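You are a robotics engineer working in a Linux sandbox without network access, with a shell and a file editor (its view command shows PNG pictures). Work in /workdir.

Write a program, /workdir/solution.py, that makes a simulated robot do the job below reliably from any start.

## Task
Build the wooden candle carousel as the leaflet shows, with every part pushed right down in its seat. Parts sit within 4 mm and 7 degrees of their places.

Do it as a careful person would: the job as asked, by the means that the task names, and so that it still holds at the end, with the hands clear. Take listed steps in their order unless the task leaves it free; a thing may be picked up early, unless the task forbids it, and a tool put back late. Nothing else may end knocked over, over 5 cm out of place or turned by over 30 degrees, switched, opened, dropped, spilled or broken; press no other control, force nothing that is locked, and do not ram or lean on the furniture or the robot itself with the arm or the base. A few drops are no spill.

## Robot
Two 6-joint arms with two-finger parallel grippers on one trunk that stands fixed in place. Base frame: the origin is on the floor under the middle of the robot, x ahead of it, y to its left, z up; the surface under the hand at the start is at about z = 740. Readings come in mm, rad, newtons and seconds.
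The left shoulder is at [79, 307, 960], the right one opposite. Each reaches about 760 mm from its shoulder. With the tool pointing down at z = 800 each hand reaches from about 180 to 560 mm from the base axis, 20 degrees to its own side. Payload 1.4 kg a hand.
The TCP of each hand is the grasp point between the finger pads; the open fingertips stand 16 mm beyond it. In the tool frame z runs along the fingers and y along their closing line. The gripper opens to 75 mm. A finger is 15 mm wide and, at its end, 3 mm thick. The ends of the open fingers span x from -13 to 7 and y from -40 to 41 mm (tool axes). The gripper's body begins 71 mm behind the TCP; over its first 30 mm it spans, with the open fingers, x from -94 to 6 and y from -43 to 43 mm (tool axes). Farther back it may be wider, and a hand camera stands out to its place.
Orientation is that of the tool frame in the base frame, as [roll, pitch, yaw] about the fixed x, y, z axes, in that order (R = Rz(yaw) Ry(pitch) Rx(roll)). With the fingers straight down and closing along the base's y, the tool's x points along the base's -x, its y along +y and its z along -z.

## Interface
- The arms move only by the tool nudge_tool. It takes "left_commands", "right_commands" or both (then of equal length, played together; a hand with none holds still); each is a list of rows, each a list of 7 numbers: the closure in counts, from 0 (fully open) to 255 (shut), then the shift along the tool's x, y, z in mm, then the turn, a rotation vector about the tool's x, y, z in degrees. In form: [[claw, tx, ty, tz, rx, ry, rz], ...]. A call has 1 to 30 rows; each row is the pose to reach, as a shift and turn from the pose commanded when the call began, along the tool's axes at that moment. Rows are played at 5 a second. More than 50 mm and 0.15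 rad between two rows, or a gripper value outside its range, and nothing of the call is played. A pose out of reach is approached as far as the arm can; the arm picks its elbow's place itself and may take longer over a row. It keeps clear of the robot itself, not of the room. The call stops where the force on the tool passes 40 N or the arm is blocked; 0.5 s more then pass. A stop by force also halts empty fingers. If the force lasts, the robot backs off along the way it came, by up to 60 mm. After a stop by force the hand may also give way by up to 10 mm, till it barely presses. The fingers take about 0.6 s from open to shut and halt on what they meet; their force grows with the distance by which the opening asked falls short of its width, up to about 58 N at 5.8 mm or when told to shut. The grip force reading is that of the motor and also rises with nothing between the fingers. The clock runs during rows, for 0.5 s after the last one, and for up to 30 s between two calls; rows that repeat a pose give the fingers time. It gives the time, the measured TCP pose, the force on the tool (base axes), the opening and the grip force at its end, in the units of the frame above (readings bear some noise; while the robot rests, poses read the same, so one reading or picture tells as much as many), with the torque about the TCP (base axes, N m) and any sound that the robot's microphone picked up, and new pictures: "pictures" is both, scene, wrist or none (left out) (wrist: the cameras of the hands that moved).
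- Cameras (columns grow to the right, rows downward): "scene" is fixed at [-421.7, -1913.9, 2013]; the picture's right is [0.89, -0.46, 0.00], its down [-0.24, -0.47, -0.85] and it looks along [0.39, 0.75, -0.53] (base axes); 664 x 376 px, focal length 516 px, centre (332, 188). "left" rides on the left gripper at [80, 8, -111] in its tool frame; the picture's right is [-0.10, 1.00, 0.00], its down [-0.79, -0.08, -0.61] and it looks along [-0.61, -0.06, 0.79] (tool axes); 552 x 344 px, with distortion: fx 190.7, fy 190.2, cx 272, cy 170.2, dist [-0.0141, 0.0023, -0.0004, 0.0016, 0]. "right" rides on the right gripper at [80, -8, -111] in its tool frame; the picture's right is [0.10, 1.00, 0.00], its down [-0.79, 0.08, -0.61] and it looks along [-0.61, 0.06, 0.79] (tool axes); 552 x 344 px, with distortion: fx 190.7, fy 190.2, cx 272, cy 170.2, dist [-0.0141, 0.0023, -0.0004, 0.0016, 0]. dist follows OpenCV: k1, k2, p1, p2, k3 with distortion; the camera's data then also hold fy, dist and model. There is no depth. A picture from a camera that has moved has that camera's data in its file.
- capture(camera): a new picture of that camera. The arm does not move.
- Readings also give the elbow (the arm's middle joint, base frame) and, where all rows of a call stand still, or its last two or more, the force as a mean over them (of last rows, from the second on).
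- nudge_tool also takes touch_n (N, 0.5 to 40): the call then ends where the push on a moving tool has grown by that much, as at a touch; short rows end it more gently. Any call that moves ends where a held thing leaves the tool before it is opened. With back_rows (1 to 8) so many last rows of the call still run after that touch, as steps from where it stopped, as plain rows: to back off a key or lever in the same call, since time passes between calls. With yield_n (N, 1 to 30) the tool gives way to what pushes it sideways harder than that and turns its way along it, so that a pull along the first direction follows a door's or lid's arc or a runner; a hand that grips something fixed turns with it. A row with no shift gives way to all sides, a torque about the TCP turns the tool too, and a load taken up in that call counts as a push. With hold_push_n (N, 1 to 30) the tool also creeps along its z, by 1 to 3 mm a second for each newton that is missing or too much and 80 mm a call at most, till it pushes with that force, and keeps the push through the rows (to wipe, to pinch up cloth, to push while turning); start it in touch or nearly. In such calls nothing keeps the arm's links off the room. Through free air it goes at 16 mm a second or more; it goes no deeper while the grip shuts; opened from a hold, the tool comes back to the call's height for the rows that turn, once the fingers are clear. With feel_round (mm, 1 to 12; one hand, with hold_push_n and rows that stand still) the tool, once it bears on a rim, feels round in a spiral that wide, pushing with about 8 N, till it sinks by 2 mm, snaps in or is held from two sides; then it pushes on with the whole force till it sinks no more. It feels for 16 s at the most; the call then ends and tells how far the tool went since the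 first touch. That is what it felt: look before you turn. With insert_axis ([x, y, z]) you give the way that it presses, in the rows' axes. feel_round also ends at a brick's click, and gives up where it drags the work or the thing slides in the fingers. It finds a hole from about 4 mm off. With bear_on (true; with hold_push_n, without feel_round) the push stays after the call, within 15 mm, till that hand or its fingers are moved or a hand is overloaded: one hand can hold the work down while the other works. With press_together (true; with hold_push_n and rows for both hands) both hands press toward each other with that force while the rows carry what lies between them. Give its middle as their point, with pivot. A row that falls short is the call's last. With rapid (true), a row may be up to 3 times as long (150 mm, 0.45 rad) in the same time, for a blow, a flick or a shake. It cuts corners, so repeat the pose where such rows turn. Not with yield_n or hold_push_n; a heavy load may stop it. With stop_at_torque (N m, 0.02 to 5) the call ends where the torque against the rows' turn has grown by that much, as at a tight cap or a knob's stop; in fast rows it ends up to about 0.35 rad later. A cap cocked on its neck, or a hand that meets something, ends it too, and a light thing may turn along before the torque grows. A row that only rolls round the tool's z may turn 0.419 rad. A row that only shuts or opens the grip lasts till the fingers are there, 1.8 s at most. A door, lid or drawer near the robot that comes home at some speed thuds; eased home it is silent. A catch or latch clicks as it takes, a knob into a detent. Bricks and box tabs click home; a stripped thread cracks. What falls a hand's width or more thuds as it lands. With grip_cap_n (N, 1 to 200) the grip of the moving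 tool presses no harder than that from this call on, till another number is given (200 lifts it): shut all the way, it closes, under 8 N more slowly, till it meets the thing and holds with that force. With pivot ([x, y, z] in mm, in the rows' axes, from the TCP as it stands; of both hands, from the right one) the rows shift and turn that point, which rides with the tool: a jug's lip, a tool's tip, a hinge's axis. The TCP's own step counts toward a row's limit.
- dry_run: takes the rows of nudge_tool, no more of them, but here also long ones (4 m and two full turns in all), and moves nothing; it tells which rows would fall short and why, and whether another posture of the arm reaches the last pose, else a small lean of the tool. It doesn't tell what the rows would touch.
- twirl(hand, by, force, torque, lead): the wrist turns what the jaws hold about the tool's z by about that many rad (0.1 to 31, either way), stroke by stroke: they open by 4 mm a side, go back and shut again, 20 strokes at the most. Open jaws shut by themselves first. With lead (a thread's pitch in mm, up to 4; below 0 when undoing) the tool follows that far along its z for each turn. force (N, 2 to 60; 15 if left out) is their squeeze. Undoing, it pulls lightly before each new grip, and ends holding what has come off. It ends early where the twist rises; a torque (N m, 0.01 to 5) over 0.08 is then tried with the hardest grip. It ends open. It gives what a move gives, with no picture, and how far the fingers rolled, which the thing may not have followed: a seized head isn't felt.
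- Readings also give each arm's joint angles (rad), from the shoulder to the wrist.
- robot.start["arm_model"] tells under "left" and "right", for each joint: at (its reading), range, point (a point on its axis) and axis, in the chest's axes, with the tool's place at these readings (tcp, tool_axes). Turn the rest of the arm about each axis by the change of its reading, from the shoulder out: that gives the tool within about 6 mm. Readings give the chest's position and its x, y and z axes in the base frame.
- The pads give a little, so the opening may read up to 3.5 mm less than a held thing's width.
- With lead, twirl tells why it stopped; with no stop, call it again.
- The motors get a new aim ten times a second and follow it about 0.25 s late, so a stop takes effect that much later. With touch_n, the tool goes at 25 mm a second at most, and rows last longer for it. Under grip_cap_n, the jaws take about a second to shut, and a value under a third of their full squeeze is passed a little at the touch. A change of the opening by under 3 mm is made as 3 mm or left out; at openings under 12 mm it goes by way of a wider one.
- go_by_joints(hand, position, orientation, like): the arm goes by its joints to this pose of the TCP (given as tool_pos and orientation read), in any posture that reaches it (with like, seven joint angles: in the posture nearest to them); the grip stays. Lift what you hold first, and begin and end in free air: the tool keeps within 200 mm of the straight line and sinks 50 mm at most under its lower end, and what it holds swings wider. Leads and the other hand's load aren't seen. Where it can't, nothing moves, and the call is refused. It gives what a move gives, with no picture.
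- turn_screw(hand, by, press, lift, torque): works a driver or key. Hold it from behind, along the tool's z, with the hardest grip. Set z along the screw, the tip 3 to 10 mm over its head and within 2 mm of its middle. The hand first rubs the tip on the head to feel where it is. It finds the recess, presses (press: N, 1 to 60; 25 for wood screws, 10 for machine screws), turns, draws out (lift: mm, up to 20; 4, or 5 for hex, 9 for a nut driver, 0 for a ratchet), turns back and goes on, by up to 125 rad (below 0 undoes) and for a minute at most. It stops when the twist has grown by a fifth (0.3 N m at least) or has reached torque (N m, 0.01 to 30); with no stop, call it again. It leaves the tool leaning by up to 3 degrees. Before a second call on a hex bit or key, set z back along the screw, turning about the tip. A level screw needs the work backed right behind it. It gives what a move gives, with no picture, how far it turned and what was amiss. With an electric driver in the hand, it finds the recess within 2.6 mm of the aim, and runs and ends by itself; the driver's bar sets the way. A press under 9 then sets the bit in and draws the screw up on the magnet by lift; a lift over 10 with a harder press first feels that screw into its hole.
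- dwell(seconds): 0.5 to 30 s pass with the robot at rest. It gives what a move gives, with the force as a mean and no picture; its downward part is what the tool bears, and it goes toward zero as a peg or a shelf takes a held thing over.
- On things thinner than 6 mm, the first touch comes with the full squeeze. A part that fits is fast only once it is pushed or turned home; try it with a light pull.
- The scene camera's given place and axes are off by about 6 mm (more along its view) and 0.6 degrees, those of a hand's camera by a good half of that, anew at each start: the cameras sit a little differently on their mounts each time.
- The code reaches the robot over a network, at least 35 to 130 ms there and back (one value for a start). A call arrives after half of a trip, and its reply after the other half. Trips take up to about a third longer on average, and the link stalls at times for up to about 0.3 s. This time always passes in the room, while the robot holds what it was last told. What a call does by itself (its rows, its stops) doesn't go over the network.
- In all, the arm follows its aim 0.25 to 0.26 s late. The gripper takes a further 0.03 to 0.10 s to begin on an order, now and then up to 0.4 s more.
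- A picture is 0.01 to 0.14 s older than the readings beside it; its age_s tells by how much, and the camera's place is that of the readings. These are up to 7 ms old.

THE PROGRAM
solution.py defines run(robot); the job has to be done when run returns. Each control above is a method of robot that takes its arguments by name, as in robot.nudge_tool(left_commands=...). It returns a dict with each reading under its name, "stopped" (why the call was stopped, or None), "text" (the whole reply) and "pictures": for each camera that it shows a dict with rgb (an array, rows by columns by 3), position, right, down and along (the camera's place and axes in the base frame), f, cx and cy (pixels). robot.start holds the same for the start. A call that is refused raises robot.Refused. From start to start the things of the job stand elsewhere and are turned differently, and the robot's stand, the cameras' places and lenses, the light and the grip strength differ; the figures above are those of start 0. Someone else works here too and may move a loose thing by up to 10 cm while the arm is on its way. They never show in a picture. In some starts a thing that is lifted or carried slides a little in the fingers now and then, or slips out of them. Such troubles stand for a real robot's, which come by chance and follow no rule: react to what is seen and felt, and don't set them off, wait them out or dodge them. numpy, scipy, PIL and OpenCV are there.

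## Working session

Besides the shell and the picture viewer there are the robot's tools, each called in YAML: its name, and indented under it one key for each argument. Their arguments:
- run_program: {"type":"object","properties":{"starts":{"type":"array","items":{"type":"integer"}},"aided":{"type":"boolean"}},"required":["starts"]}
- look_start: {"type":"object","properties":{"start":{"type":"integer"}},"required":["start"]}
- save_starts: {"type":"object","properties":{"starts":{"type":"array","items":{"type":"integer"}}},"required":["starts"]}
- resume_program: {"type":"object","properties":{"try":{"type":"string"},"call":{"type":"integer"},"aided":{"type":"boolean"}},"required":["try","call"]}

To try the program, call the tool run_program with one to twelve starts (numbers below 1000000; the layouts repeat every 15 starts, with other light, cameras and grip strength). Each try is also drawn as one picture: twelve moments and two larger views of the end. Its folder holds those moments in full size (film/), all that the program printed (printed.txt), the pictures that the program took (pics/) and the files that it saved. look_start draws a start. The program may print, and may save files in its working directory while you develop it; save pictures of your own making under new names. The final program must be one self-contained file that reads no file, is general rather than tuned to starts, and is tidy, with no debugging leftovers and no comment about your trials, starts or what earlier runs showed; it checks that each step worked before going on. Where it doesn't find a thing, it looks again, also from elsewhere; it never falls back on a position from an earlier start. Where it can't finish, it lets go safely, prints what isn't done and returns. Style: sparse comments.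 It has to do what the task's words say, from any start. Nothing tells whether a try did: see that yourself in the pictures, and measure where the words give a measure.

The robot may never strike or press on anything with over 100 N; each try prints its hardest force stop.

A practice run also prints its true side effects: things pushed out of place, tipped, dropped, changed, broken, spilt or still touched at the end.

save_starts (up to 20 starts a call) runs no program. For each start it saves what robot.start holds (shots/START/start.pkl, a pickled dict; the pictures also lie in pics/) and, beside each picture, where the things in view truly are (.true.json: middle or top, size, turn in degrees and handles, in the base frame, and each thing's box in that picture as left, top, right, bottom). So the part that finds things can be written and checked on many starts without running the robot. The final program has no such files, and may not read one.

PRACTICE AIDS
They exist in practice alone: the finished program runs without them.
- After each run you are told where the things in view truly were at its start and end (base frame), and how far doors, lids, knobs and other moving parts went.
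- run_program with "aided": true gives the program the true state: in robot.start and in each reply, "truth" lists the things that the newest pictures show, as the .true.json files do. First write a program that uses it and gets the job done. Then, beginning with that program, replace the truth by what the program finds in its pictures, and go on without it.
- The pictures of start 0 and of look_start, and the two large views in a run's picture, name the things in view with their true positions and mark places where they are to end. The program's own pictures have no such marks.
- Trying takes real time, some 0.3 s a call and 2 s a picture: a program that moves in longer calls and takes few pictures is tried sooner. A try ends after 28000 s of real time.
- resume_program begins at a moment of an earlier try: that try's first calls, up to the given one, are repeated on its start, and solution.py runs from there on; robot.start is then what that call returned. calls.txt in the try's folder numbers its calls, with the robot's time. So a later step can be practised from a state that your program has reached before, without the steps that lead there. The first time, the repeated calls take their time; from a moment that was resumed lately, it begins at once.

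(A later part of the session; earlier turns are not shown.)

```bash
cd /workdir; cat src/12_motion.py src/15_parts.py
```

```text
# The joints are springs with friction: N mm per rad, and how far they trail their aim, bare and for each N m.
STIFFNESS = np.array([80, 80, 80, 10, 10, 10]) * 1e3
DRAG = np.array([4.2, 4.6, 4, 9, 6.5, 6.2]) * 1e-3
DRAG_BY_LOAD = np.array([0, 1.35, 0.8, 1.5, 0, 0]) * 1e-3
STEP_SPREAD = np.array([1.5, 3.5, 3.5, 3.3, 2.3, 3]) * 1e-3
OPEN = 75.0


class Stopped(Exception):
    pass


class Arm(Chain):
    """Moves one arm by its joints."""

    def __init__(self, robot, side):
        super().__init__(robot.start, side)
        self.robot, self.other, self.claw = robot, None, 0
        self.q = self.aim = self.motor_angles(robot.start)
        self.play, self.bias, self.load = np.zeros(6), np.zeros(6), np.zeros(6)
        self.read(robot.start)

    @property
    def place(self):
        return self.hand(self.q, self.play, load=self.load)

    def drag(self, q):
        return DRAG + DRAG_BY_LOAD * abs(self.weight_torque(q))

    def read(self, reply):
        q = self.motor_angles(reply)
        if abs(q - self.q).max() > 8e-4:
            lag, band = q - self.aim - self.bias, 1.5 * self.drag(q)
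            self.q, self.play = q, np.tanh(lag / 0.002)
            self.load = (lag - np.clip(lag, -band, band)) * STIFFNESS / 1000
        self.opening, self.reply = reply[self.side + "_grip_width"], reply

    def send(self, aims, claws=None, **options):
        claws = np.broadcast_to(self.claw if claws is None else claws, len(aims))
        steps = [self.path(pair, 44) for pair in itertools.pairwise([self.aim, *aims])]
        aims, claws = np.concatenate(steps), np.repeat(claws, [len(s) for s in steps])
        for k in range(0, len(aims), 30):
            T = inv(self.fk(self.aim)) @ self.fk(aims[k:k + 30])
            rows = np.c_[claws[k:k + 30], T[:, :3, 3], rotvec(T[:, :3, :3]) / DEG]
            try:
                reply = self.robot.nudge_tool(**{self.side + "_commands": rows.tolist()}, **options)
            except self.robot.Refused as refusal:
                raise Stopped(str(refusal)) from refusal
            self.aim, self.claw = aims[k:k + 30][-1], claws[k:k + 30][-1]
            self.read(reply)
            self.other.read(reply)
            if reply["stopped"]:
                self.aim = self.q
                raise Stopped(reply["stopped"])

    def lead(self, Q):
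        """Aims that make the joints follow Q in spite of their friction."""
        at, sense, aims = self.q, np.zeros(6), []
        for q, drag in zip(Q, self.drag(np.array(Q))):
            go = abs(q - at) > 1.5e-3
            at, sense = np.where(go, q, at), np.where(go, np.sign(q - at), sense)
            aims.append(q + sense * drag - self.bias)
        return np.array(aims), sense

    def follow(self, Q, push=None, claws=None, **options):
        """Goes along motor angles, a row each. push is the force (N) on a point that each row adds."""
        aims, sense = self.lead(Q)
        if push is not None:
            extra = np.array([self.jacobian(q, p)[:3].T @ f / STIFFNESS for q, p, f in zip(Q, *push)])
            aims = aims + extra * next((s for s in (1, 0.8, 0.6, 0.4, 0.2) if self.allows(aims + s * extra)), 0)
        self.send(aims, claws, **options)
        return sense

    def allows(self, Q):
        T = self.fk(Q)
        return self.ik(T)[1].min() > 0.003 - 0.1 * (Q[:, 2].min() < 0.6) and CHEST.distance(apply(T, BODY_TIPS)).min() > 2

    def path(self, corners, step):
        """Rows through these motor angles."""
        rows = []
        for a, b in itertools.pairwise(corners):
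            T = self.fk(np.linspace(a, b, 21))
            d = offset(T[1:], T[:-1])
            count = int(20 * max(norm(d[:, :3]).max() / step, norm(d[:, 3:]).max() / min(0.13, step / 300))) + 1
            rows += list(np.linspace(a, b, count + 1)[1:])
        return rows

    def line(self, T, step):
        """Motor angles along the straight way to T."""
        start = self.place
        d = offset(T, start)
        count = int(max(norm(d[:3]) / step, norm(d[3:]) / min(0.1, step / 100))) + 1
        Q, slack = self.solve(moved(start, np.linspace(0, 1, count + 1)[1:, None] * d), 2)
        if slack.min() < -0.01:
            raise Stopped("out of reach")
        return list(Q)

    def move(self, Q):
        """Goes through free air, and learns from where it ends how the joints lie off their aims."""
        start = self.q
        sense = self.follow([*Q, Q[-1]])
        miss = self.q - Q[-1]
        if abs(miss).max() > 0.1:
            raise Stopped("the arm fell short")
        if abs(miss).max() > 0.024:
            #D note("  resync", self.side, miss / DEG, self.q / DEG)
            self.sync()
            self.follow([Q[-1]] * 3)
        else:
            sure = (abs(Q[-1] - start) > 0.02) & (sense == np.sign(Q[-1] - start))
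            self.bias = np.clip(self.bias + sure * (0.25 * np.clip(miss, -0.01, 0.01) - 0.1 * self.bias), -0.009, 0.009)

    def step(self, change):
        """Moves some joints a little, while friction holds the others."""
        self.send([self.q + change + np.sign(change) * self.drag(self.q) - self.bias] * 2)

    def home_in(self, point, target, height, tolerance):
        """Brings a point of the tool to where the shoulder alone would lower it, by about height, onto target."""
        for _ in range(9):
            p = apply(self.place, point)
            J = self.jacobian(self.q, p)[:3]
            level = (J - np.outer(J[:, 1], J[2] / J[2, 1]))[:2].T
            levers = norm(level) + 1e-6
            pairs = [list(pair) for pair in itertools.combinations((0, 2, 3, 4), 2)]
            joints = [1] + min(pairs, key=lambda k: (STEP_SPREAD[k] * levers[k] + 40 / levers[k]).sum()
                               / (abs(np.linalg.det(unit(level[k]))) + 1e-6))
            change = np.zeros(6)
            change[joints] = np.linalg.solve(J[:, joints], target - p)
            miss, sink = change * levers, -change[1] * J[2, 1]
            change[abs(miss) < tolerance] = 0
            if height and sink < 0.35 * height:
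                change[:] = 0
            if abs(sink - height) > 1.2 + 0.3 * height:
                change[1] = (height - sink) / J[2, 1]
            if not change.any():
                break
            self.step(change)
        #D note("    home_in", _, miss, sink)

    def lower(self, point, height, rows):
        """Brings a point of the tool to this height by the shoulder alone, so that friction holds the other joints."""
        p = apply(self.place, point)
        change = (height - p[2]) / self.jacobian(self.q, p)[2, 1]
        turns = np.r_[np.arange(rows) + 1, rows] / rows * change + np.sign(change) * self.drag(self.q)[1]
        self.send(self.q - self.bias + np.outer(turns, np.eye(6)[1]))

    def feel_down(self, point, heights):
        """Lowers a point of the tool to these heights until the other joints give way. Tells whether they have."""
        start = self.q
        for height in heights:
            self.lower(point, height, 2)
            if norm(self.jacobian(self.q, apply(self.place, point))[:3] @ ((self.q - start) * [1, 0, 1, 1, 1, 1])) > 0.3:
                return True
        return False

    def relax(self):
        self.send([self.q - self.bias] * 2)

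    def sync(self):
        """Makes the robot's aim the pose that the arm is in."""
        q, T = self.q, self.fk(self.q)
        with contextlib.suppress(self.robot.Refused):
            self.read(self.robot.go_by_joints(hand=self.side, position=T[:3, 3].tolist(),
                                              orientation=Rotation.from_matrix(T[:3, :3]).as_euler("xyz").tolist()))
            self.aim, self.bias, self.load = q, np.zeros(6), np.zeros(6)

    def grip(self, opening, force=None, rows=1):
        claw = 255 * (1 - np.clip(opening, 0, OPEN) / OPEN)
        self.send([self.aim] * rows, claw, **({} if force is None else {"grip_cap_n": force}))

    def view(self):
        picture = self.robot.capture(camera=self.side)["pictures"][self.side]
        return View(picture, self, self.q, self.play, self.opening)

# ---------------------------------------------------------------- the kit

def slab(x, y, height, corner):
    cuts = (0, corner), (0.3 * corner, 0.3 * corner), (corner, 0)
    return Block([(sx * (x - a), sy * (y - b), z) for sx in (-1, 1) for sy in (-1, 1) for a, b in cuts for z in (0, height)])


def spokes(count, radius, z):
    return [turn(UP, 2 * np.pi * k / count) @ pose([radius, 0, z]) for k in range(count)]


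class Part(Shape):
    """A shape of the kit. It looks the same in so many turns about z (0 for a round one)."""

    def __init__(self, name, turns, solids, holes=()):
        super().__init__(solids, holes)
        self.name, self.turns = name, turns


CUPS = [pose([x, y, 30.5]) for x in (-49.5, 49.5) for y in (-58, 58)]
PILLAR_HOLES, TREE_HOLES, VANE_HOLES = spokes(2, 78, 20), spokes(3, 34, 8.5), spokes(6, 21, 14.7)
BOARD_HOLES = [pose([48 * k - 120, -13, 24]) for k in range(6)]
BLADE = pose([0, 0, 7.35]) @ turn(EX, 30 * DEG)

BASE = Part("base", 2, [Round([(98, 0), (98, 20)]), Round([(8.9, 20), (8.9, 35.5)])]
            + [Round([(10, 20), (10, 30.5)], at=c[:2, 3]) for c in CUPS],
            [round_hole([0, 0, 35.5], 4.2)] + [round_hole(h[:3, 3], 6) for h in PILLAR_HOLES]
            + [round_hole(c[:3, 3], 7.4) for c in CUPS])
SPINDLE = Part("spindle", 0, [Round([(3.9, 0), (3.9, 186), (2.7, 189)]), Round([(8.9, 34.7), (8.9, 38.8)])])
TURNTABLE = Part("turntable", 3, [Round([(50, 8.3), (50, 8.5)], WHITE), Round([(50, 0), (50, 8.3)]), Round([(11.9, 8.5), (11.9, 27)])],
                 [round_hole([0, 0, 27], 4.2)] + [round_hole(h[:3, 3], 3.4, WHITE) for h in TREE_HOLES])
TREE = Part("tree", 0, [Round([(3.15, 0), (3.15, 8)]), Round([(7.7, 8), (7.7, 13)]), Round([(13, 13), (8, 28.5)], GREEN),
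                        Round([(10.6, 28.5), (5.4, 43.7)], GREEN), Round([(7.7, 43.7), (1, 62)], GREEN)])
PILLAR = Part("pillar", 0, [Round([(5.7, 0), (5.7, 14)]), Round([(8.9, 14), (8.9, 24), (7.1, 27)]),
                            Round([(7.1, 27), (8.8, 30), (7.1, 33.5)]), Round([(7.1, 33.5), (8.9, 43), (8.9, 101), (7, 112)]),
                            Round([(7, 112), (8.6, 115.5), (7, 118.5)]), Round([(7, 118.5), (8.8, 122), (8.8, 134.4)]),
                            Round([(4.9, 134.4), (4.9, 149), (3.6, 151)])])
CANDLE = Part("candle", 0, [Round([(6.85, 0), (6.85, 62), (2.5, 69)], RED)])
CROSSBAR = Part("crossbar", 2, [slab(92, 12, 14, 8)],
                [round_hole([x, 0, 14], r) for x, r in ((-78, 5.3), (0, 4.75), (78, 5.3))])
HUB = Part("hub", 6, [Round([(29, 0), (29, 14.7)], RED), Round([(9, 14.7), (9, 23.7), (4.9, 28)]),
                      Round([(4.9, 28), (6.9, 33.4), (3.7, 39)])], [square_hole(h, 8, RED) for h in VANE_HOLES])
VANE = Part("vane", 1, [box((-3.75, 3.75), (-3.75, 3.75), (-14, 0)), box((-3.75, 45.7), (-4.73, 4.73), (0, 12.7)),
                        Block(apply(BLADE, [(x, s * w, z) for x, w in ((30, 8.1), (84.2, 20.2), (90.2, 13.2))
                                            for s in (-1, 1) for z in (-1.5, 1.5)]))])
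BOARD = Part("board", 1, [slab(146, 31, 24, 3)], [square_hole(h, 8.5) for h in BOARD_HOLES])
RACK = Part("rack", 1, [slab(126, 52, 24, 3)], [round_hole([x, -30, 24], 3.5) for x in (-52, 0, 52)])
STORED = {SPINDLE: (RACK, [pose([0, y, 4]) for y in (-30, 30)]),
          PILLAR: (RACK, [pose([x, y, 10]) for x in (-52, 52) for y in (-30, 30)]),
          CANDLE: (RACK, [pose([x, y, 4]) for x in (-104, 104) for y in (-30, 30)]),
          VANE: (BOARD, [turn(UP, a) @ h @ pose(UP * 1.7) @ turn(UP, b * DEG)
                         for h in BOARD_HOLES for a in (0, np.pi) for b in (-90, 90)])}
KIT = {BASE: 1, RACK: 1, BOARD: 1, SPINDLE: 1, PILLAR: 2, CANDLE: 4, TURNTABLE: 1, HUB: 1, TREE: 3, CROSSBAR: 1, VANE: 6}


def resting(part, up, above=0.0):
    """The part on the table, with this one of its directions upward."""
    up = unit(up)
    T = pose(R=rotation(unit(np.cross(up, UP) + 1e-9 * EX) * np.arccos(up[2]))) @ pose(-part.middle)
    return shifted(T, UP * (TABLE + above - apply(T, part.corners)[:, 2].min()))


ON_BLADE, ON_SIDE = np.array([-0.213, -0.489, 0.846]), np.array([0.139, -0.988, 0.069])
LYING = {TREE: (1, 0, -0.14), CANDLE: EX, PILLAR: EX, SPINDLE: (1, 0, 0.035)}
TIPS = {VANE: np.array([0, 0, -14.0])}


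class Step:
    """A step of the leaflet: the seats of a part in its holder, how far it travels into them, and the last push (N)."""

    def __init__(self, part, holder, seats, depth, push, guides):
        self.part, self.holder, self.seats, self.depth, self.push, self.guides = part, holder, seats, depth, push, guides
        count = {CROSSBAR: 2, VANE: 1}.get(part, 36)
        self.turns, self.lift = turn(UP, 2 * np.pi * np.arange(count) / count), depth + 16
        more = {TURNTABLE: [UP * 27], CROSSBAR: [(-78, 0, 16.6), (78, 0, 16.6)]}.get(part, [])
        self.mouths = np.array([TIPS.get(part, ORIGIN) + UP * depth, *more])


def sunk(holes, depth):
    return [hole @ pose(-UP * depth) for hole in holes]


STEPS = [Step(SPINDLE, BASE, [pose(UP * 4.3)], 31.2, 7, [BASE]),
         Step(TURNTABLE, BASE, [pose(UP * 43.2)], 150, 4, [BASE, SPINDLE]),
         Step(TREE, TURNTABLE, sunk(TREE_HOLES, 8), 8, 6, [BASE, TURNTABLE, SPINDLE, TREE]),
         Step(PILLAR, BASE, sunk(PILLAR_HOLES, 14), 14, 8, [BASE]),
         Step(CANDLE, BASE, sunk(CUPS, 10.5), 10.5, 8, [BASE]),
         Step(CROSSBAR, BASE, [pose(UP * 140.4)], 53, 7, [BASE, SPINDLE, PILLAR]),
         Step(HUB, BASE, [pose(UP * 172)], 21.3, 5, [BASE, SPINDLE, CROSSBAR]),
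         Step(VANE, HUB, VANE_HOLES, 14, 5, [BASE, HUB, VANE])]
STEP_OF = {step.part: step for step in STEPS}
PEGS = {SPINDLE: (0.15, 1.8, 3), TREE: (0.17, 1.4, 2), PILLAR: (0.15, 2, 3), CANDLE: (0.15, 2, 2.5)}  # lean, lead (mm), push (N)
WHEELS = TURNTABLE, HUB
BUILT = {s.part: (s.holder, [seat @ T for seat in s.seats for T in s.turns[:36 // s.part.turns if s.part in WHEELS else 1]]) for s in STEPS}
```

```bash
cd /workdir; cat src/80_job.py src/55_plan.py
```

```text
# ---------------------------------------------------------------- the job

GOOD, FAIR = 5, 9
PATIENCE = 20


class Job(Fitter):
    """Works through the leaflet."""

    def __init__(self, robot):
        arms = [Arm(robot, side) for side in SIDES]
        arms[0].other, arms[1].other = arms[::-1]
        super().__init__(arms, None)
        self.effort, self.given_up, self.settled = collections.Counter(), set(), False

    def start(self):
        views = survey(self.arms)
        for arm in self.arms:
            arm.cast = colour_cast([view for view in views if view.chain is arm])
        self.world = World(self.arms, calibrate(self.arms, views))
        self.take_stock(views)

    def loose(self, part):
        return [t for t in self.world.all(part) if t.seat is None]

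    def burdens(self, thing):
        """The loose things that lie on this one."""
        raised = inv(shifted(thing.place, np.outer([5, 12, 20, 30], UP)))
        return [t for t in self.world.things if t is not thing and t.seat is None and t.part not in (BASE, RACK, BOARD)
                and norm(t.middle - thing.middle) < t.part.radius + thing.part.radius + 30
                and thing.part.gap(apply(raised @ t.place, coarse(t.part, 2.5))).min() < 0]

    def any_way_round(self, step):
        """The part's seats for every turn of the turntable or hub that holds it."""
        base, = self.mounted(BASE)
        if step.holder is BASE:
            seats, cost = self.open_seats(step) if self.free_seats(step) else (step.seats[0] @ step.turns, np.zeros(len(step.turns)))
            return base.place @ seats, cost
        wheel = STEP_OF[step.holder]
        goals = ((base.place @ wheel.seats[0] @ wheel.turns[::2] @ step.seats[0])[:, None] @ step.turns[::2]).reshape(-1, 4, 4)
        return goals, np.zeros(len(goals))

    def best_of(self, things, planner, enough):
        """The cheapest plan for one of the things."""
        best = Plan(), None
        for thing in things:
            best = min(best, (planner(thing), thing), key=lambda b: b[0].cost + (b[1].failures * 1.5 if b[1] else 0))
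            if best[0].cost < enough:
                break
        return best

    def direct(self, step, things, goals, cost, ignored=()):
        return self.best_of(things, lambda t: carry_plan(self.rooms([t, *ignored]), t, goals, cost, step), GOOD - 1)

    def indirect(self, step, things, ignored=()):
        goals, cost = self.any_way_round(step)
        riders = self.mounted(step.part) if step.holder is not BASE else []
        return self.best_of(things, lambda t: fetch_plan(self.rooms([t, *ignored]), self.rooms([t, *ignored, *riders]), t, goals, cost), 12)

    def fetch(self, plan, thing):
        thing.failures += 0.5
        self.take(plan, thing)
        self.set_down(plan.arm, thing, plan)

    def clear_away(self, things):
        for thing in things:
            plan, _ = self.indirect(STEP_OF[thing.part], [thing])
            if plan.arm:
                return self.fetch(plan, thing) or True

    def advance(self, step):
        """Does the next thing that brings a part of this step nearer to its seat."""
        holder, = self.mounted(step.holder)
        loose = self.loose(step.part)
        for thing in loose:
            if self.entered_seat(thing, step) is not None:
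                plan = carry_plan(self.rooms([thing]), thing, thing.place[None], 0)
                if plan.arm:
                    self.take(plan, thing, 0)
                    return self.seat(thing, step)
        free = sorted((t for t in loose if not self.burdens(t)), key=lambda t: t.failures + t.middle[0] / 500)
        if not free and self.clear_away(self.burdens(loose[0])):
            return
        free = free or loose
        seats, cost = self.open_seats(step)
        plan, thing = self.direct(step, free, holder.place @ seats, cost)
        #D note("direct", show(plan, thing))
        riders = self.mounted(step.part) if step.holder is not BASE else []
        if plan.cost > GOOD and step.holder is not BASE:
            spun, _ = self.direct(step, free, *self.any_way_round(step), riders)
            #D note("spun", show(spun, _))
            if spun.cost < min(plan.cost - 2, FAIR):
                bearing = [np.arctan2(*(inv(holder.place) @ T)[1::-1, 3]) for T in [spun.goal, *holder.place @ seats]]
                angle = min(wrap(bearing[0] - np.array(bearing[1:])), key=abs)
                if abs(angle) > 0.15:
                    return self.spin(holder, holder if step.holder is HUB else self.mounted(SPINDLE)[0], angle)
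        if plan.cost > FAIR + 4 * (thing.failures if thing else 0):
            detour, other = self.indirect(step, free)
            #D note("fetch", show(detour, other))
            if detour.arm and detour.cost < plan.cost + 8:
                return self.fetch(detour, other)
        if plan.arm:
            thing.failures += 1
            self.take(plan, thing)
            return self.seat(thing, step)
        self.make_room(step, free)

    def make_room(self, step, things):
        """Where no grasp suits: looks closer, drags one of the things nearer or clears a neighbour away."""
        for thing in things:
            if not thing.studied:
                return self.study(thing)
        for thing in things:
            cost, *plan = self.drag_plan(thing)
            if cost < np.inf:
                return self.drag(thing, *plan)
        others = [t for t in self.world.things if t.seat is None and t.part in STEP_OF and t is not things[0]]
        others = sorted(others, key=lambda t: norm(t.middle - things[0].middle))[:4]
        if not self.clear_away([t for t in others if self.indirect(step, things[:1], [t])[0].arm] or others[:2]):
            raise Trouble("no grasp")

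    def recover(self, step, trouble):
        """Gets both arms clear, and deals with what a hand holds or has lost."""
        for arm in self.arms:
            arm.sync()
        for arm in self.arms:
            thing = self.held(arm)
            if thing is None:
                if arm.claw == 255 and arm.opening > 2:
                    self.let_go(arm, opening_for(arm.opening))
                self.get_clear(arm)
            elif self.has_lost(arm) or self.see([arm.view()], [thing]).get(thing, 1) < 0.15 and arm.opening < 2.5:
                self.world.put(thing, shifted(thing.place, UP * (TABLE + 10 - thing.middle[2])), ON_TABLE)
                self.get_clear(arm)
                self.look_for(thing, [], reach=220, fallen=True)
            elif isinstance(trouble, Unfit) or thing.retries > 2 or not step or thing.part is not step.part or not self.mounted(BASE):
                thing.retries = 0
                self.get_clear(arm)
                self.set_down(arm, thing)
            else:
                thing.retries += 1
                self.seat(thing, step)

    def next_step(self):
        """The first step that isn't done and can be."""
        for step in STEPS:
            if step.part.name not in self.given_up and self.free_seats(step):
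                if all(part is step.part or part is BASE or not self.free_seats(STEP_OF[part]) for part in step.guides):
                    return step

    def inspect(self):
        """Looks from two sides whether all that was seated is still there."""
        for base in self.mounted(BASE):
            for arm in self.arms:
                T = self.viewpoint(arm, base.middle + UP * 90, 0, TABLE + 200)
                if T is not None:
                    self.travel(arm, T)
                    self.check(arm, base.middle)

    def build(self):
        trouble = None
        while True:
            step = self.next_step()
            stage = step and (step.part.name, len(self.free_seats(step)))
            self.effort[stage] += 1
            if self.effort[stage] > PATIENCE:
                if step is None:
                    return
                self.given_up.add(step.part.name)
                continue
            try:
                if trouble or any(map(self.held, self.arms)):
                    last, trouble = trouble, None
                    self.recover(step, last)
                elif step is None:
                    self.inspect()
                    if self.next_step() is None:
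                        return
                elif not self.mounted(BASE) or not self.loose(step.part):
                    self.effort[stage] += 4
                    self.search_table()
                elif step.part is SPINDLE and self.effort[stage] < 8 and not self.settled:
                    self.draw_near(*self.mounted(BASE))
                    self.settled = True
                else:
                    self.advance(step)
            except (Trouble, Stopped, ValueError) as error:
                #D note("TROUBLE", repr(error) if not isinstance(error, ValueError) else traceback.format_exc())
                trouble = error
            #D self.checkpoint()

    def put_down_anywhere(self, arm):
        """Lowers what the hand holds until it is about to touch, and lets go."""
        thing = self.held(arm)
        Q, slack = arm.solve(shifted(arm.place, np.outer(np.arange(0, 400, 4), -UP)))
        free = np.cumprod((self.room(arm).gaps(Q, arm.opening, thing) > 0) & (slack > 0.01)).sum()
        if free:
            arm.move(list(Q[:free]))
        self.world.hand_over(thing, None)
        self.let_go(arm, opening_for(thing.width))

    def finish(self):
        """Takes the hands clear and tells what isn't done."""
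        for arm in self.arms * 2:
            with contextlib.suppress(Trouble, Stopped):
                if self.held(arm):
                    self.put_down_anywhere(arm)
                self.get_clear(arm)
                self.park(arm)
        missing = [f"{step.part.name} ({len(self.free_seats(step))})" for step in STEPS if self.free_seats(step)]
        print("Not done: " + ", ".join(missing) if missing else "The carousel is built.")


def run(robot):
    job = Job(robot)
    try:
        job.start()
    except Stopped as error:
        return print("Nothing is done: the arms can't look over the table:", error)
    try:
        job.build()
    finally:
        job.finish()

# ---------------------------------------------------------------- plans

@functools.cache
def mass_centre(part):
    P = RANDOM.uniform(part.corners.min(0), part.corners.max(0), (30000, 3))
    return P[part.distance(P) < 0].mean(0)


def toppled(part, T):
    """Where the part comes to lie on the table when it is let go at T."""
    levers, up, speed = mass_centre(part) - part.corners, T[2, :3], 0
    for step in np.linspace(0.006, 0, 1200):
        lever = levers[np.argmax(levers @ up)]
        speed = 0.8 * speed + step * unit(lever - up * (lever @ up))
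        up = unit(up - speed)
    up, foot = T[:3, :3] @ up, pose(apply(T, part.corners[np.argmax(levers @ T[2, :3])]))
    T = foot @ turn(unit(np.cross(up, UP)), np.arccos(min(up[2], 1))) @ inv(foot) @ T
    return shifted(T, UP * (TABLE - apply(T, part.corners)[:, 2].min()))


def let_fall(part, up, heights, cost=0):
    """Letting the part go with this side up: as it is let go, as it comes to lie, and a cost."""
    let_go = resting(part, up)
    lying = toppled(part, let_go)
    cost += (let_go - lying)[2] @ [*mass_centre(part), 1] / 2.5
    if part is VANE:
        cost += 9 * np.arccos(min(lying[2, :3] @ ON_BLADE, 1))
    return [(shifted(let_go, UP * height), lying, cost + height / 2.5) for height in heights]


@functools.cache
def rests(part):
    """Ways to set a part on the table."""
    if part is VANE:
        ups = [(pitch, np.sin(a), np.cos(a)) for a in np.arange(0, 360, 15) * DEG for pitch in (-0.2, -0.7)]
        return [(resting(part, ON_BLADE),) * 2 + (0,)] + [way for up in ups for way in let_fall(part, up, (0.5, 4, 8), 0.5)]
    ups = [(UP, 0)] * (part not in (PILLAR, SPINDLE)) + [(LYING.get(part), 1)] * (part in LYING)
    return [(resting(part, up), resting(part, up), cost) for up, cost in ups]


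def put_downs(thing, count):
    """So many of these ways and of letting the thing go as it is, the handier ones more often."""
    part, up = thing.part, thing.place[2, :3]
    let_go, lying, cost = (np.array(c) for c in zip(*rests(part), *let_fall(part, up, (2, 10), 7)))
    turned = np.arccos(np.clip(let_go[:, 2, :3] @ up, -1, 1)) * (part is VANE)
    odds = np.exp(-cost / 5 - 2.5 * np.maximum(turned - 0.7, 0))
    odds[0] *= 8 if part is VANE else 1
    way = RANDOM.choice(len(odds), count, p=odds / odds.sum())
    return let_go[way], lying[way], cost[way]


class Plan:
    """One arm takes a thing with one grasp to one of some goals."""

    def __init__(self, arm=None, grasps=None, k=None, goal=None, index=None, cost=np.inf):
        self.arm, self.goal, self.index, self.cost = arm, goal, index, cost
        if arm:
            self.k, self.grasp, self.width = k, grasps.poses[k], grasps.width[k]


def carry_plan(rooms, thing, goals, goal_cost, step=None):
    """The best way to bring the thing to one of the goals in one go."""
    grasps, best = Grasps(thing.part), Plan()
    for room in rooms:
        if not (norm(goals[:, :2, 3] - room.arm.points[0, :2]) < 760).any():
            continue
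        k, cost = grasps.at(room, thing.place, bool(step), RISE)
        cost = cost + (seating_cost(thing.part, grasps.poses[k]) if step else 0)
        some = cheapest(cost, max(40000 // len(goals), 60), 1.5)
        total = grasps.pairs(room, k[some], cost[some], goals, goal_cost, step)
        if total.size and total.min() < best.cost:
            i, j = np.unravel_index(total.argmin(), total.shape)
            best = Plan(room.arm, grasps, k[some[i]], goals[j], j, total.min())
    return best


def seating_cost(part, G):
    """The hand's camera should see the end that goes in, and the grip should be near it."""
    tip = apply(inv(G), TIPS.get(part, np.zeros(3)))
    sight = np.arctan2(80 - tip[:, 0], 111 + tip[:, 2]) / DEG
    tilt = np.arctan2(-G[:, 2, 0], -G[:, 2, 2]) / DEG
    return 3 * ramp(-sight, -6, 2) + 0.012 * norm(tip) + ramp(abs(tilt - 42), 12, 45) * 2


def seating_grasps(room, part, goals, goal_cost):
    """Some of the best grasps with which the arm could take the part from the table and seat it, and their costs."""
    grasps, found = Grasps(part), []
    for _, lying, _ in rests(part)[:1 if part is VANE else 2]:
        T = lying @ grasps.poses
        handy = grasps.exact & (room.fingertips(T, 25) > 0.5) & (apply(T, BODY_TIPS)[..., 2].min(-1) > TABLE + 6)
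        k = cheapest(np.where(handy, grasps.cost + seating_cost(part, grasps.poses), np.inf), 500, 2)
        grasps.squeeze(k)
        k = k[np.isfinite(grasps.cost[k]) & grasps.exact[k]][:max(25000 // len(goals), 40)]
        cost = grasps.pairs(room, k, grasps.cost[k] + seating_cost(part, grasps.poses[k]), goals, goal_cost, STEP_OF[part]).min(1)
        best = cheapest(cost, 32)
        found.append((k[best], cost[best]))
    return (np.concatenate(c) for c in zip(*found))


def floor_plan(room):
    """Points over which nothing should be put."""
    return thinned(room.points[room.points[:, 2] < TABLE + 130] * [1, 1, 0], 5) + UP * (TABLE + 8)


def free_spots(room, thing, count):
    """Random places on the table where the thing would lie clear of all others: as let go, as lying, cost."""
    part, (let_go, lying, cost) = thing.part, put_downs(thing, count)
    spot = pose(np.c_[RANDOM.uniform(250, 620, count), np.sort(RANDOM.uniform(*room.span, count)), np.zeros(count)])
    spot = spot @ turn(UP, RANDOM.uniform(0, 2 * np.pi, count))
    roll = turn(UP, RANDOM.uniform(0, 2 * np.pi, count) * (not part.turns))
    let_go, lying = spot @ let_go @ roll, spot @ lying
    cost = cost + penalty(least_gap(part, lying, floor_plan(room)), 12, FAR)
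    cost += penalty(room.clutter.query(apply(lying, part.middle))[0] - part.radius, 25, 60)
    k = np.isfinite(cost)
    return let_go[k], lying[k], cost[k]


def fetch_plan(rooms, seating_rooms, thing, goals, goal_cost):
    """The best way to set the thing down where a grasp that can seat it will be at hand."""
    part, grasps = thing.part, Grasps(thing.part)
    let_go, lying, cost = free_spots(rooms[0], thing, 3500)
    onward = np.full(len(cost), 25.0)
    for room, seating_room in zip(rooms, seating_rooms):
        k, seating = seating_grasps(seating_room, part, goals, goal_cost)
        if len(k):
            T = lying[:, None] @ grasps.poses[k]
            total = seating + stretch(room.arm, T, 0.1)
            tried = np.argsort(total, 1)[:, :3]
            good = cheapest(np.take_along_axis(total, tried, 1)[:, -1], 400)
            for j in tried.T:
                good = np.sort(good)
                more = crowding(room, T[good, j[good]], opening_for(grasps.width[k[j[good]]]), RISE)
                onward[good] = np.minimum(onward[good], total[good, j[good]] + more)
            onward = np.minimum(onward, 12 + abs(norm(lying[:, :2, 3] - room.arm.points[0, :2]) - 340) / 25)
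    cost = cost + onward + norm(lying[:, :3, 3] - thing.middle) / 400
    best = np.union1d(cheapest(cost, 250), cheapest(cost, 200, 10))
    plan = carry_plan(rooms, thing, let_go[best], cost[best])
    plan.lying = lying[best[plan.index]] if plan.arm else None
    return plan
```

```bash
cd /workdir; cat src/75_seat.py src/64_move.py
```

```text
# ---------------------------------------------------------------- seating

TRIES = 1.2 * np.array([(0, 0), (0, 0), (-1, 0), (1, 0), (0, 1), (0, -1), (-2, 0), (2, 0)])


def towards(A, B, count):
    return list(moved(A, np.linspace(0, 1, count + 1)[1:, None] * offset(B, A)))


class Unfit(Trouble):
    """The thing can't be seated as it lies in the hand."""


class Fitting:
    """Brings the thing in one hand into a seat, while the other hand's camera watches from the side."""

    def __init__(self, job, thing, step, seat):
        self.job, self.world, self.thing, self.arm, self.step, self.seat = job, job.world, thing, thing.holder, step, seat
        self.holder, = job.mounted(step.holder)
        self.tip = TIPS.get(thing.part, ORIGIN)

    def goal(self, above=0.0):
        return shifted(self.holder.place @ self.seat, UP * above)

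    def tool(self, place):
        return place @ inv(self.thing.local)

    def post_lookout(self, place):
        poses = self.tool(np.array([place, self.goal(), self.goal(self.step.lift)]))
        sights = apply(self.goal(4), (self.step.mouths[:, None] + 7 * ring(1, 1)).reshape(-1, 3))
        screens = [t.body for t in self.world.things if t.seat is not None]
        self.job.post_lookout(self.arm, np.r_[poses, poses[1:2] @ BACK], sights, screens)
        self.watch()

    def look(self):
        views = [arm.view() for arm in (self.arm.other, self.arm) if arm is self.arm or not is_parked(arm)]
        guides = [t for part in self.step.guides for t in self.job.mounted(part) if t is not self.thing]
        return self.job.see(views, [self.thing, *guides])

    def watch(self):
        if self.job.has_lost(self.arm):
            raise Trouble("the thing has left the hand")
        scores = self.look()
        if scores.get(self.thing, 1) < 0.15 or scores.get(self.holder, 1) < self.holder.least:
            raise Trouble("the thing or its holder isn't where it should be")

    def ease_and_watch(self):
        self.arm.relax()
        self.world.loosen(self.thing, 0.4 * IN_HAND, sway(self.thing)[1])
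        for pillar in self.job.mounted(PILLAR) * (self.thing.part is CROSSBAR):
            self.world.loosen(pillar, 0.3 * sway(pillar)[0])
        self.watch()

    def press(self, places, forces):
        """Leads the thing through these places, pushing with these forces."""
        places, forces = np.array([*places, places[-1]]), np.array([*forces, forces[-1]])
        Q, slack = self.arm.solve(self.tool(places), 2)
        if slack.min() < 0:
            raise Trouble("out of reach")
        self.arm.follow(Q, (apply(places, self.tip), forces))

    def tried_off(self, k):
        side = unit(self.arm.place[:3, 1] * [1, 1, 0])
        return TRIES[k] @ [np.cross(side, UP), side]

    def line_up(self, point, mouth):
        """Holds a point of the thing just over a mouth, which is a pose that each look corrects."""
        arm, thing = self.arm, self.thing
        for look in range(4):
            T, before = shifted(mouth(), UP * 5) @ pose(-point), apply(thing.place, point)
            if not look or norm(offset(T, thing.place) * [0.005, 0.005, 0.003, 1, 1, 1]) > 0.045:
                arm.move(arm.line(self.tool(T), 8))
            arm.home_in(apply(thing.local, point), mouth()[:3, 3], 4, 0.4)
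            #D self.where("   homed", mouth() @ pose(-point), point)
            if look == 3 or look and norm((apply(thing.place, point) - before) * [1, 1, 0.3]) < 2:
                return
            self.watch()
            #D self.where("   seen", mouth() @ pose(-point), point)

    def has_entered(self, point, mouth):
        """Looks whether a point of the thing has sunk into a mouth. If not, lifts it again."""
        self.ease_and_watch()
        #D self.where("   entered?", mouth() @ pose(-point), point)
        sunk_by = mouth()[:3, 3] - apply(self.thing.place, point)
        if sunk_by[2] > 3 and norm(sunk_by[:2]) < 8:
            return True
        self.arm.move(self.arm.line(shifted(self.arm.place, UP * max(6 + sunk_by[2], 3)), 4))
        return False

    def slip_in(self):
        """Leans a peg so that its edge dips into the hole, slides it to the wall and stands it up."""
        arm, thing, (angle, lead, push) = self.arm, self.thing, PEGS[self.thing.part]

        def leaning(way, shift, by):
            return moved(self.goal(self.step.depth), np.r_[shift, np.cross(UP, way) * by])

        side = unit(self.tool(self.goal())[:3, 1] * [1, 1, 0])
        T = self.tool(np.array([leaning(s * side, UP * z - s * side * lead, angle) for s in (1, -1) for z in (5, -2)]))
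        Q, slack = arm.solve(T)
        room = Room(self.world, arm)
        merit = np.min([room.fingers(T, arm.opening) + 4, room.body(T), room.links(Q), 100 * slack], 0).reshape(2, 2).min(1)
        way = side * (1, -1)[merit.argmax()]
        angle *= 0.6 if merit.max() < 3 else 1
        self.post_lookout(leaning(way, UP * 5, angle))
        for k in range(len(TRIES)):
            self.line_up(ORIGIN, lambda: leaning(way, self.tried_off(k) - way * lead, angle))
            level = self.goal(self.step.depth)[2, 3]
            if arm.feel_down(thing.local[:3, 3], level - np.array([1, 3, 5])):
                off = self.tried_off(k) + UP * np.clip(thing.place[2, 3] - level, -3, 1)
                touching, dipped, upright, inside = (leaning(way, off + shift, by) for shift, by in (
                    (-way * lead, angle), (0.5 * way - 0.5 * UP, angle), (-2.5 * UP, 0), (-6.5 * UP, 0)))
                #D self.where("   touch", leaning(way, -way * lead, angle))
                self.press(towards(touching, dipped, 4), [0.18 * j * way - UP * push for j in range(1, 5)])
                #D self.where("   slid", leaning(way, ORIGIN, angle))
                self.press(towards(dipped, upright, 6) + towards(upright, inside, 2),
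                           [0.12 * max(5 - j, 0) * way - UP * push for j in range(8)])
            if self.has_entered(ORIGIN, lambda: self.goal(self.step.depth)):
                return
        raise Trouble("the hole wasn't found")

    def peck(self, point, mouth):
        """Lowers a point of the thing into a mouth; where it doesn't sink, tries round about."""
        arm, thing = self.arm, self.thing
        for k in range(len(TRIES)):
            self.line_up(point, lambda: shifted(mouth(), self.tried_off(k)))
            level = mouth()[2, 3]
            for depth in (3, 7):
                arm.lower(apply(thing.local, point), level - depth, 3)
                #D self.where("   sunk", mouth() @ pose(-point), point)
            if -4.5 < apply(thing.place, point)[2] - level < -1.8:
                self.press([shifted(thing.place, -UP * 2.5)], [-UP * 2.5])
                #D self.where("   pushed", mouth() @ pose(-point), point)
            if self.has_entered(point, mouth):
                return
        raise Trouble("the hole wasn't found")

    def span_pillars(self):
        """Brings the crossbar, which is on the spindle, over the peg near the hand and then over the far one."""
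        end = np.sign(inv(self.thing.local)[0, 3])
        pillars = sorted(self.job.mounted(PILLAR), key=lambda t: norm(t.middle - apply(self.thing.place, 78 * end * EX)))

        def on_peg(k):
            tip = apply(pillars[k].place, UP * 151)
            along = unit((tip - pillars[1 - k].place[:3, 3]) * [1, 1, 0]) * end * (-1) ** k
            return pose(tip, np.array([along, np.cross(UP, along), UP]).T) @ turn(EY, end * 11 / 156)

        self.peck(78 * end * EX, lambda: on_peg(0))
        self.peck(-78 * end * EX, lambda: on_peg(1))

    def enter(self):
        part = self.thing.part
        if part in PEGS:
            self.slip_in()
        else:
            self.post_lookout(self.goal(self.step.depth + 5))
            if part is VANE:
                self.peck(self.tip, self.goal)
            else:
                spindle, = self.job.mounted(SPINDLE)
                self.peck(ORIGIN, lambda: pose(apply(spindle.place, UP * 189), self.goal()[:3, :3]))
        if part is CROSSBAR:
            self.span_pillars()
        if part in PEGS or part is VANE:
            self.world.loosen(self.holder, [0, 0, 0, 0, 0, 0.1 * (self.holder.part in WHEELS)])
            self.world.pin(self.thing, self.holder, self.seat, [0.7, 0.7, 999, 99, 99, 99])

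    def push_home(self):
        """Brings a thing that has entered its seat right down."""
        arm, thing, step = self.arm, self.thing, self.step
        if thing.place[2, 3] > self.goal(30)[2, 3]:
            arm.move(arm.line(self.tool(self.goal(6)), 8))
        for k in range(3):
            down = self.goal(-1.5)
            count = int(abs(thing.place[2, 3] - down[2, 3]) / 4) + 1
            rock = [moved(down, np.r_[0, 0, 0, 0.025 * k * d]) for d in (EX, EY, -EX, -EY)] * bool(k)
            self.press(towards(thing.place, down, count) + rock + [down] * 2,
                       [-UP * (1.5 + k)] * count + [-UP * step.push * (1 + 0.4 * k)] * (2 + len(rock)))
            #D self.where("   pressed", self.goal())
            self.ease_and_watch()
            #D self.where("   eased", self.goal())
            proud = thing.place[2, 3] - self.goal()[2, 3]
            if proud < 1.7 + 0.4 * k:
                return
        if proud > step.depth - 3:
            raise Trouble("it didn't go in")

    def release(self):
        """Lets go and sees whether the thing sits right."""
        job, world, thing = self.job, self.world, self.thing
        world.hand_over(thing, self.holder)
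        world.loosen(thing, [0.7, 0.7, 1, 0.02, 0.02, 0.03 * bool(thing.part.turns)])
        thing.seat = min(job.free_seats(self.step), key=lambda k: norm((self.step.seats[k] - self.seat)[:3, 3]))
        thing.releases += 1
        job.let_go(self.arm, opening_for(thing.width))
        if self.look().get(thing, 1) < 0.3 and job.look_for(thing, []) and thing.seat is None:
            raise Trouble("it has left its seat")
        #D self.where("  released", self.goal())
        if not sits_in(thing, self.goal(), 2 + 0.5 * thing.releases):
            thing.seat = None
            raise Trouble("it doesn't sit right")
        play = 0.4 + 0.6 * np.array(SWAY.get(thing.part, [0] * 6)[:3])
        world.pin(thing, self.holder, self.seat, np.r_[play, 0.02, 0.02, 0.05 if thing.part is VANE else 99])


def sits_in(thing, seat, slack):
    """Whether the thing stands in this seat, and is proud of it by no more than slack."""
    L = inv(seat) @ thing.place
    twisted = L[0, 0] < 0.97 if thing.part is VANE else abs(L[0, 0]) < 0.99 and thing.part is CROSSBAR
    return norm(L[:2, 3]) < (9 if seat[2, 3] > TABLE + 100 else 6) and -4 < L[2, 3] < slack and L[2, 2] > 0.985 and not twisted


class Fitter(Handler):
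    """Knows the seats, and which of them are taken."""

    def mounted(self, part):
        return [t for t in self.world.all(part) if t.seat is not None or part is BASE]

    def free_seats(self, step):
        return [k for k in range(len(step.seats)) if all(t.seat != k for t in self.mounted(step.part))]

    def open_seats(self, step):
        """All ways in which a part could sit in a free seat, in its holder's frame, and their costs. Far seats come first."""
        holder, = self.mounted(step.holder)
        free = np.array([step.seats[k] for k in self.free_seats(step)])
        near = -(holder.place @ free)[:, 0, 3] * (step.holder is BASE)
        return (free[:, None] @ step.turns).reshape(-1, 4, 4), np.repeat((near - near.min()) / 12, len(step.turns))

    def entered_seat(self, thing, step):
        """The free seat that the thing has entered, if any."""
        holder, = self.mounted(step.holder)
        for k in self.free_seats(step):
            if sits_in(thing, holder.place @ step.seats[k], {CROSSBAR: 16.6}.get(step.part, step.depth) - 3):
                turns = step.seats[k] @ step.turns
                return turns[np.argmax((holder.place @ turns)[:, :3, 0] @ thing.place[:3, 0])]

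    def seat(self, thing, step):
        """Brings the thing in a hand to the seat that suits its grip best, pushes it home and lets go."""
        arm, (holder,) = thing.holder, self.mounted(step.holder)
        seat = self.entered_seat(thing, step)
        if seat is None:
            self.get_clear(arm)
            seats, cost = self.open_seats(step)
            cost = cost + self.goal_costs(arm, thing, holder.place @ seats, step)
            if not np.isfinite(cost).any():
                raise Unfit
            fitting = Fitting(self, thing, step, seats[cost.argmin()])
            #D note("seat", thing.part.name, fitting.goal()[:3, 3], round(cost.min(), 1))
            self.approach(arm, fitting.tool(fitting.goal(step.lift)), fitting.goal()[:3, 3])
            if self.goal_costs(arm, thing, fitting.goal()[None], step, 0.02)[0] == np.inf:
                raise Trouble("the seat doesn't suit the grip any more")
            self.travel(arm, fitting.tool(fitting.goal(step.lift)))
            fitting.enter()
        else:
            fitting = Fitting(self, thing, step, seat)
            #D note("seat", thing.part.name, fitting.goal()[:3, 3], "engaged")
            fitting.post_lookout(thing.place)
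        fitting.push_home()
        fitting.release()


# ---------------------------------------------------------------- moving about

VANTAGES = (55, 45), (20, 65), (80, 15), (0, 45), (45, 0), (15, 15), (0, 0)


class Trouble(Exception):
    """Something isn't as planned, and the step has to be planned anew."""


class Mover:
    """Moves one arm at a time between the things."""

    def __init__(self, arms, world):
        self.arms, self.world = arms, world

    def held(self, arm):
        return next((t for t in self.world.things if t.holder is arm), None)

    def has_lost(self, arm):
        thing = self.held(arm)
        return thing is not None and arm.opening < max(0.5 * thing.width - 1, 1)

    def rooms(self, but=()):
        return [Room(self.world, arm, but) for arm in self.arms]

    def room(self, arm):
        return Room(self.world, arm, spacing=5, postures=[arm.other.q])

    def go(self, arm, q):
        room, held = self.room(arm), self.held(arm)
        if room.gaps(q[None], arm.opening, held)[0] < -2:
            raise Trouble("something is in the way")
        way = room.way(arm.q, q, arm.opening, held, 24) or room.way(arm.q, q, arm.opening, held, 10)
        if way is None:
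            raise Trouble("no free way")
        arm.move(arm.path(way, 32))

    def park(self, arm):
        if not is_parked(arm):
            self.go(arm, parked(arm))

    def travel(self, arm, T):
        q, slack = arm.solve(T, 2)
        if slack < 0.003:
            raise Trouble("out of reach")
        try:
            self.park(arm.other)
        except Trouble:
            self.park(arm)
            self.park(arm.other)
        self.go(arm, q)

    def vantage(self, arm, T, opening):
        """A free pose behind and above T."""
        poses = np.array([[shifted(T @ pose([0, 0, -back * t]), UP * up * t) for t in (1, 0.6, 0.3)] for back, up in VANTAGES])
        Q, slack = arm.solve(poses)
        room, held = Room(self.world, arm, spacing=5), self.held(arm)
        gaps = np.minimum(room.gaps(Q[:, 0], arm.opening, held), 8 + room.gaps(Q.reshape(-1, 6), opening, held).reshape(-1, 3).min(1))
        return poses[np.argmax(np.minimum(gaps, 15) - 99 * (slack[:, :1] < [0.01, 0.05]).sum(1)), 0]

    def viewpoint(self, arm, point, bearing, floor):
        """A free pose, no lower than floor, from which the hand's camera sees the point past the fingers."""
        n = 8000
        heading = np.arctan2(*(point - arm.points[0])[1::-1]) + bearing + RANDOM.normal(0, 0.3, n)
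        slope, distance = RANDOM.uniform(0.5, 1.4, n), RANDOM.uniform(170, 480, n)
        T = (aimed(heading + RANDOM.normal(0, 0.35, n), RANDOM.uniform(-0.4, 1.1, n))
             @ turn(EX, RANDOM.normal(0, 0.3, n)) @ turn(UP, RANDOM.normal(0, 0.4, n)))
        ray = np.c_[np.cos(heading) * np.cos(slope), np.sin(heading) * np.cos(slope), -np.sin(slope)]
        T[:, :3, 3] = point - ray * distance[:, None] - T[:, :3, :3] @ arm.mount()[:3, 3]
        x, y, z = apply(inv(T @ arm.mount()), point).T
        Q, slack = arm.solve(T)
        good = (abs(x) < 0.7 * z) & (abs(y + 0.38 * z) < 0.14 * z) & (slack > 0.12) & (T[:, 2, 3] > floor) & (T[:, 2, 3] < 1150)
        k = cheapest(np.where(good, distance / 100 + 2 * abs(slope - 1), np.inf), 40, 0.1)
        k = k[Room(self.world, arm, spacing=5).gaps(Q[k], arm.opening, self.held(arm)) > 20] if len(k) else k
        return T[k[0]] if len(k) else None

    def post_lookout(self, worker, poses, sights, screens):
        """Brings the other hand's camera to where it sees these points from the side, while the worker is in these poses."""
        arm, point, n = worker.other, sights.mean(0), 12000
        heading = np.arctan2(*(point - arm.points[0])[1::-1]) + RANDOM.uniform(-1.3, 1.3, n)
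        slope, distance = RANDOM.uniform(0.2, 1, n), RANDOM.uniform(170, 480, n)
        rays = aimed(heading, np.pi / 2 - slope)
        in_picture = turn(EY, RANDOM.normal(0, 0.3, n)) @ turn(EX, RANDOM.uniform(-0.62, -0.2, n))
        T = pose(point - rays[:, :3, 2] * distance[:, None]) @ rays @ turn(UP, RANDOM.normal(np.pi / 2, 0.7, n)) @ in_picture
        x, y, z = np.moveaxis(apply(inv(T), sights), -1, 0)
        across = unit((point - (poses[0] @ worker.mount())[:3, 3]) * [1, 1, 0])
        cost = distance / 70 + 2 * abs(slope - 0.6) + 5 * (np.c_[np.cos(heading), np.sin(heading)] @ across[:2]) ** 2
        cost += 4 * ((abs(x) > 1.1 * z) | (y < -0.8 * z) | (y > -0.1 * z)).mean(1)
        eyes, T = T[:, :3, 3], T @ inv(arm.mount())
        Q, slack = arm.ik(T)
        cost += penalty(slack, 0.1, 0.2) + np.where((T[:, 2, 3] < 1170) & (T[:, 0, 3] > 190), 0, np.inf)
        room, free = Room(self.world, arm, spacing=5, postures=[worker.q, *worker.solve(poses)[0]]), []
        for k in np.array_split(cheapest(cost, 4000, 0.8), 10):
            if len(free) < 30 and len(k):
                k = k[room.links(Q[k]) > 15]
                Q[k], slack = arm.solve(T[k])
                cost[k] += penalty(room.gaps(Q[k], arm.opening), 15, 28) + penalty(slack, 0.05, 0.1)
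                free += list(k[np.isfinite(cost[k])])
        screens = screens + hand_bodies(poses[0], worker.opening)
        free = sorted(sorted(free, key=cost.take)[:50], key=lambda k: cost[k] + 8 * hides(screens, eyes[k], sights, 2).mean())
        #D note("  lookout", np.isfinite(cost).sum(), len(free), *[f"c{cost[k]:.1f} hid {hides(screens, eyes[k], sights, 2).mean():.1f} d{distance[k]:.0f} el{slope[k] / DEG:.0f} az{wrap(heading[k] - np.arctan2(*across[1::-1])) / DEG:.0f}" for k in free[:1]])
        for k in free[:4]:
            with contextlib.suppress(Trouble):
                return self.go(arm, Q[k])

    def get_clear(self, arm):
        """Draws what the hand holds out of any seat, then moves the hand a little, the way that leaves it most room."""
        room, held = self.room(arm), self.held(arm)
        if held:
            Q, slack = arm.solve(shifted(arm.place, np.outer(np.arange(0, 180, 6), UP)), 2)
            free = (room.load(held.part, arm.hand(Q) @ held.local) > 0.5).argmax()
            if free and slack[:free + 1].min() > 0:
                arm.move(list(Q[1:free + 1]))
        if room.gaps(arm.q[None], arm.opening, held)[0] < (5 if held else 12):
            back = -arm.place[:3, 2]
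            ways = [arm.solve(shifted(arm.place, np.outer([4, 10, 20, 35], d))) for d in (UP, unit(UP + back), back)]
            merit = [room.gaps(Q, arm.opening, held).clip(max=12).sum() - 999 * (slack.min() < 0.01) for Q, slack in ways]
            if max(merit) > -500:
                arm.move(list(ways[np.argmax(merit)][0]))
```

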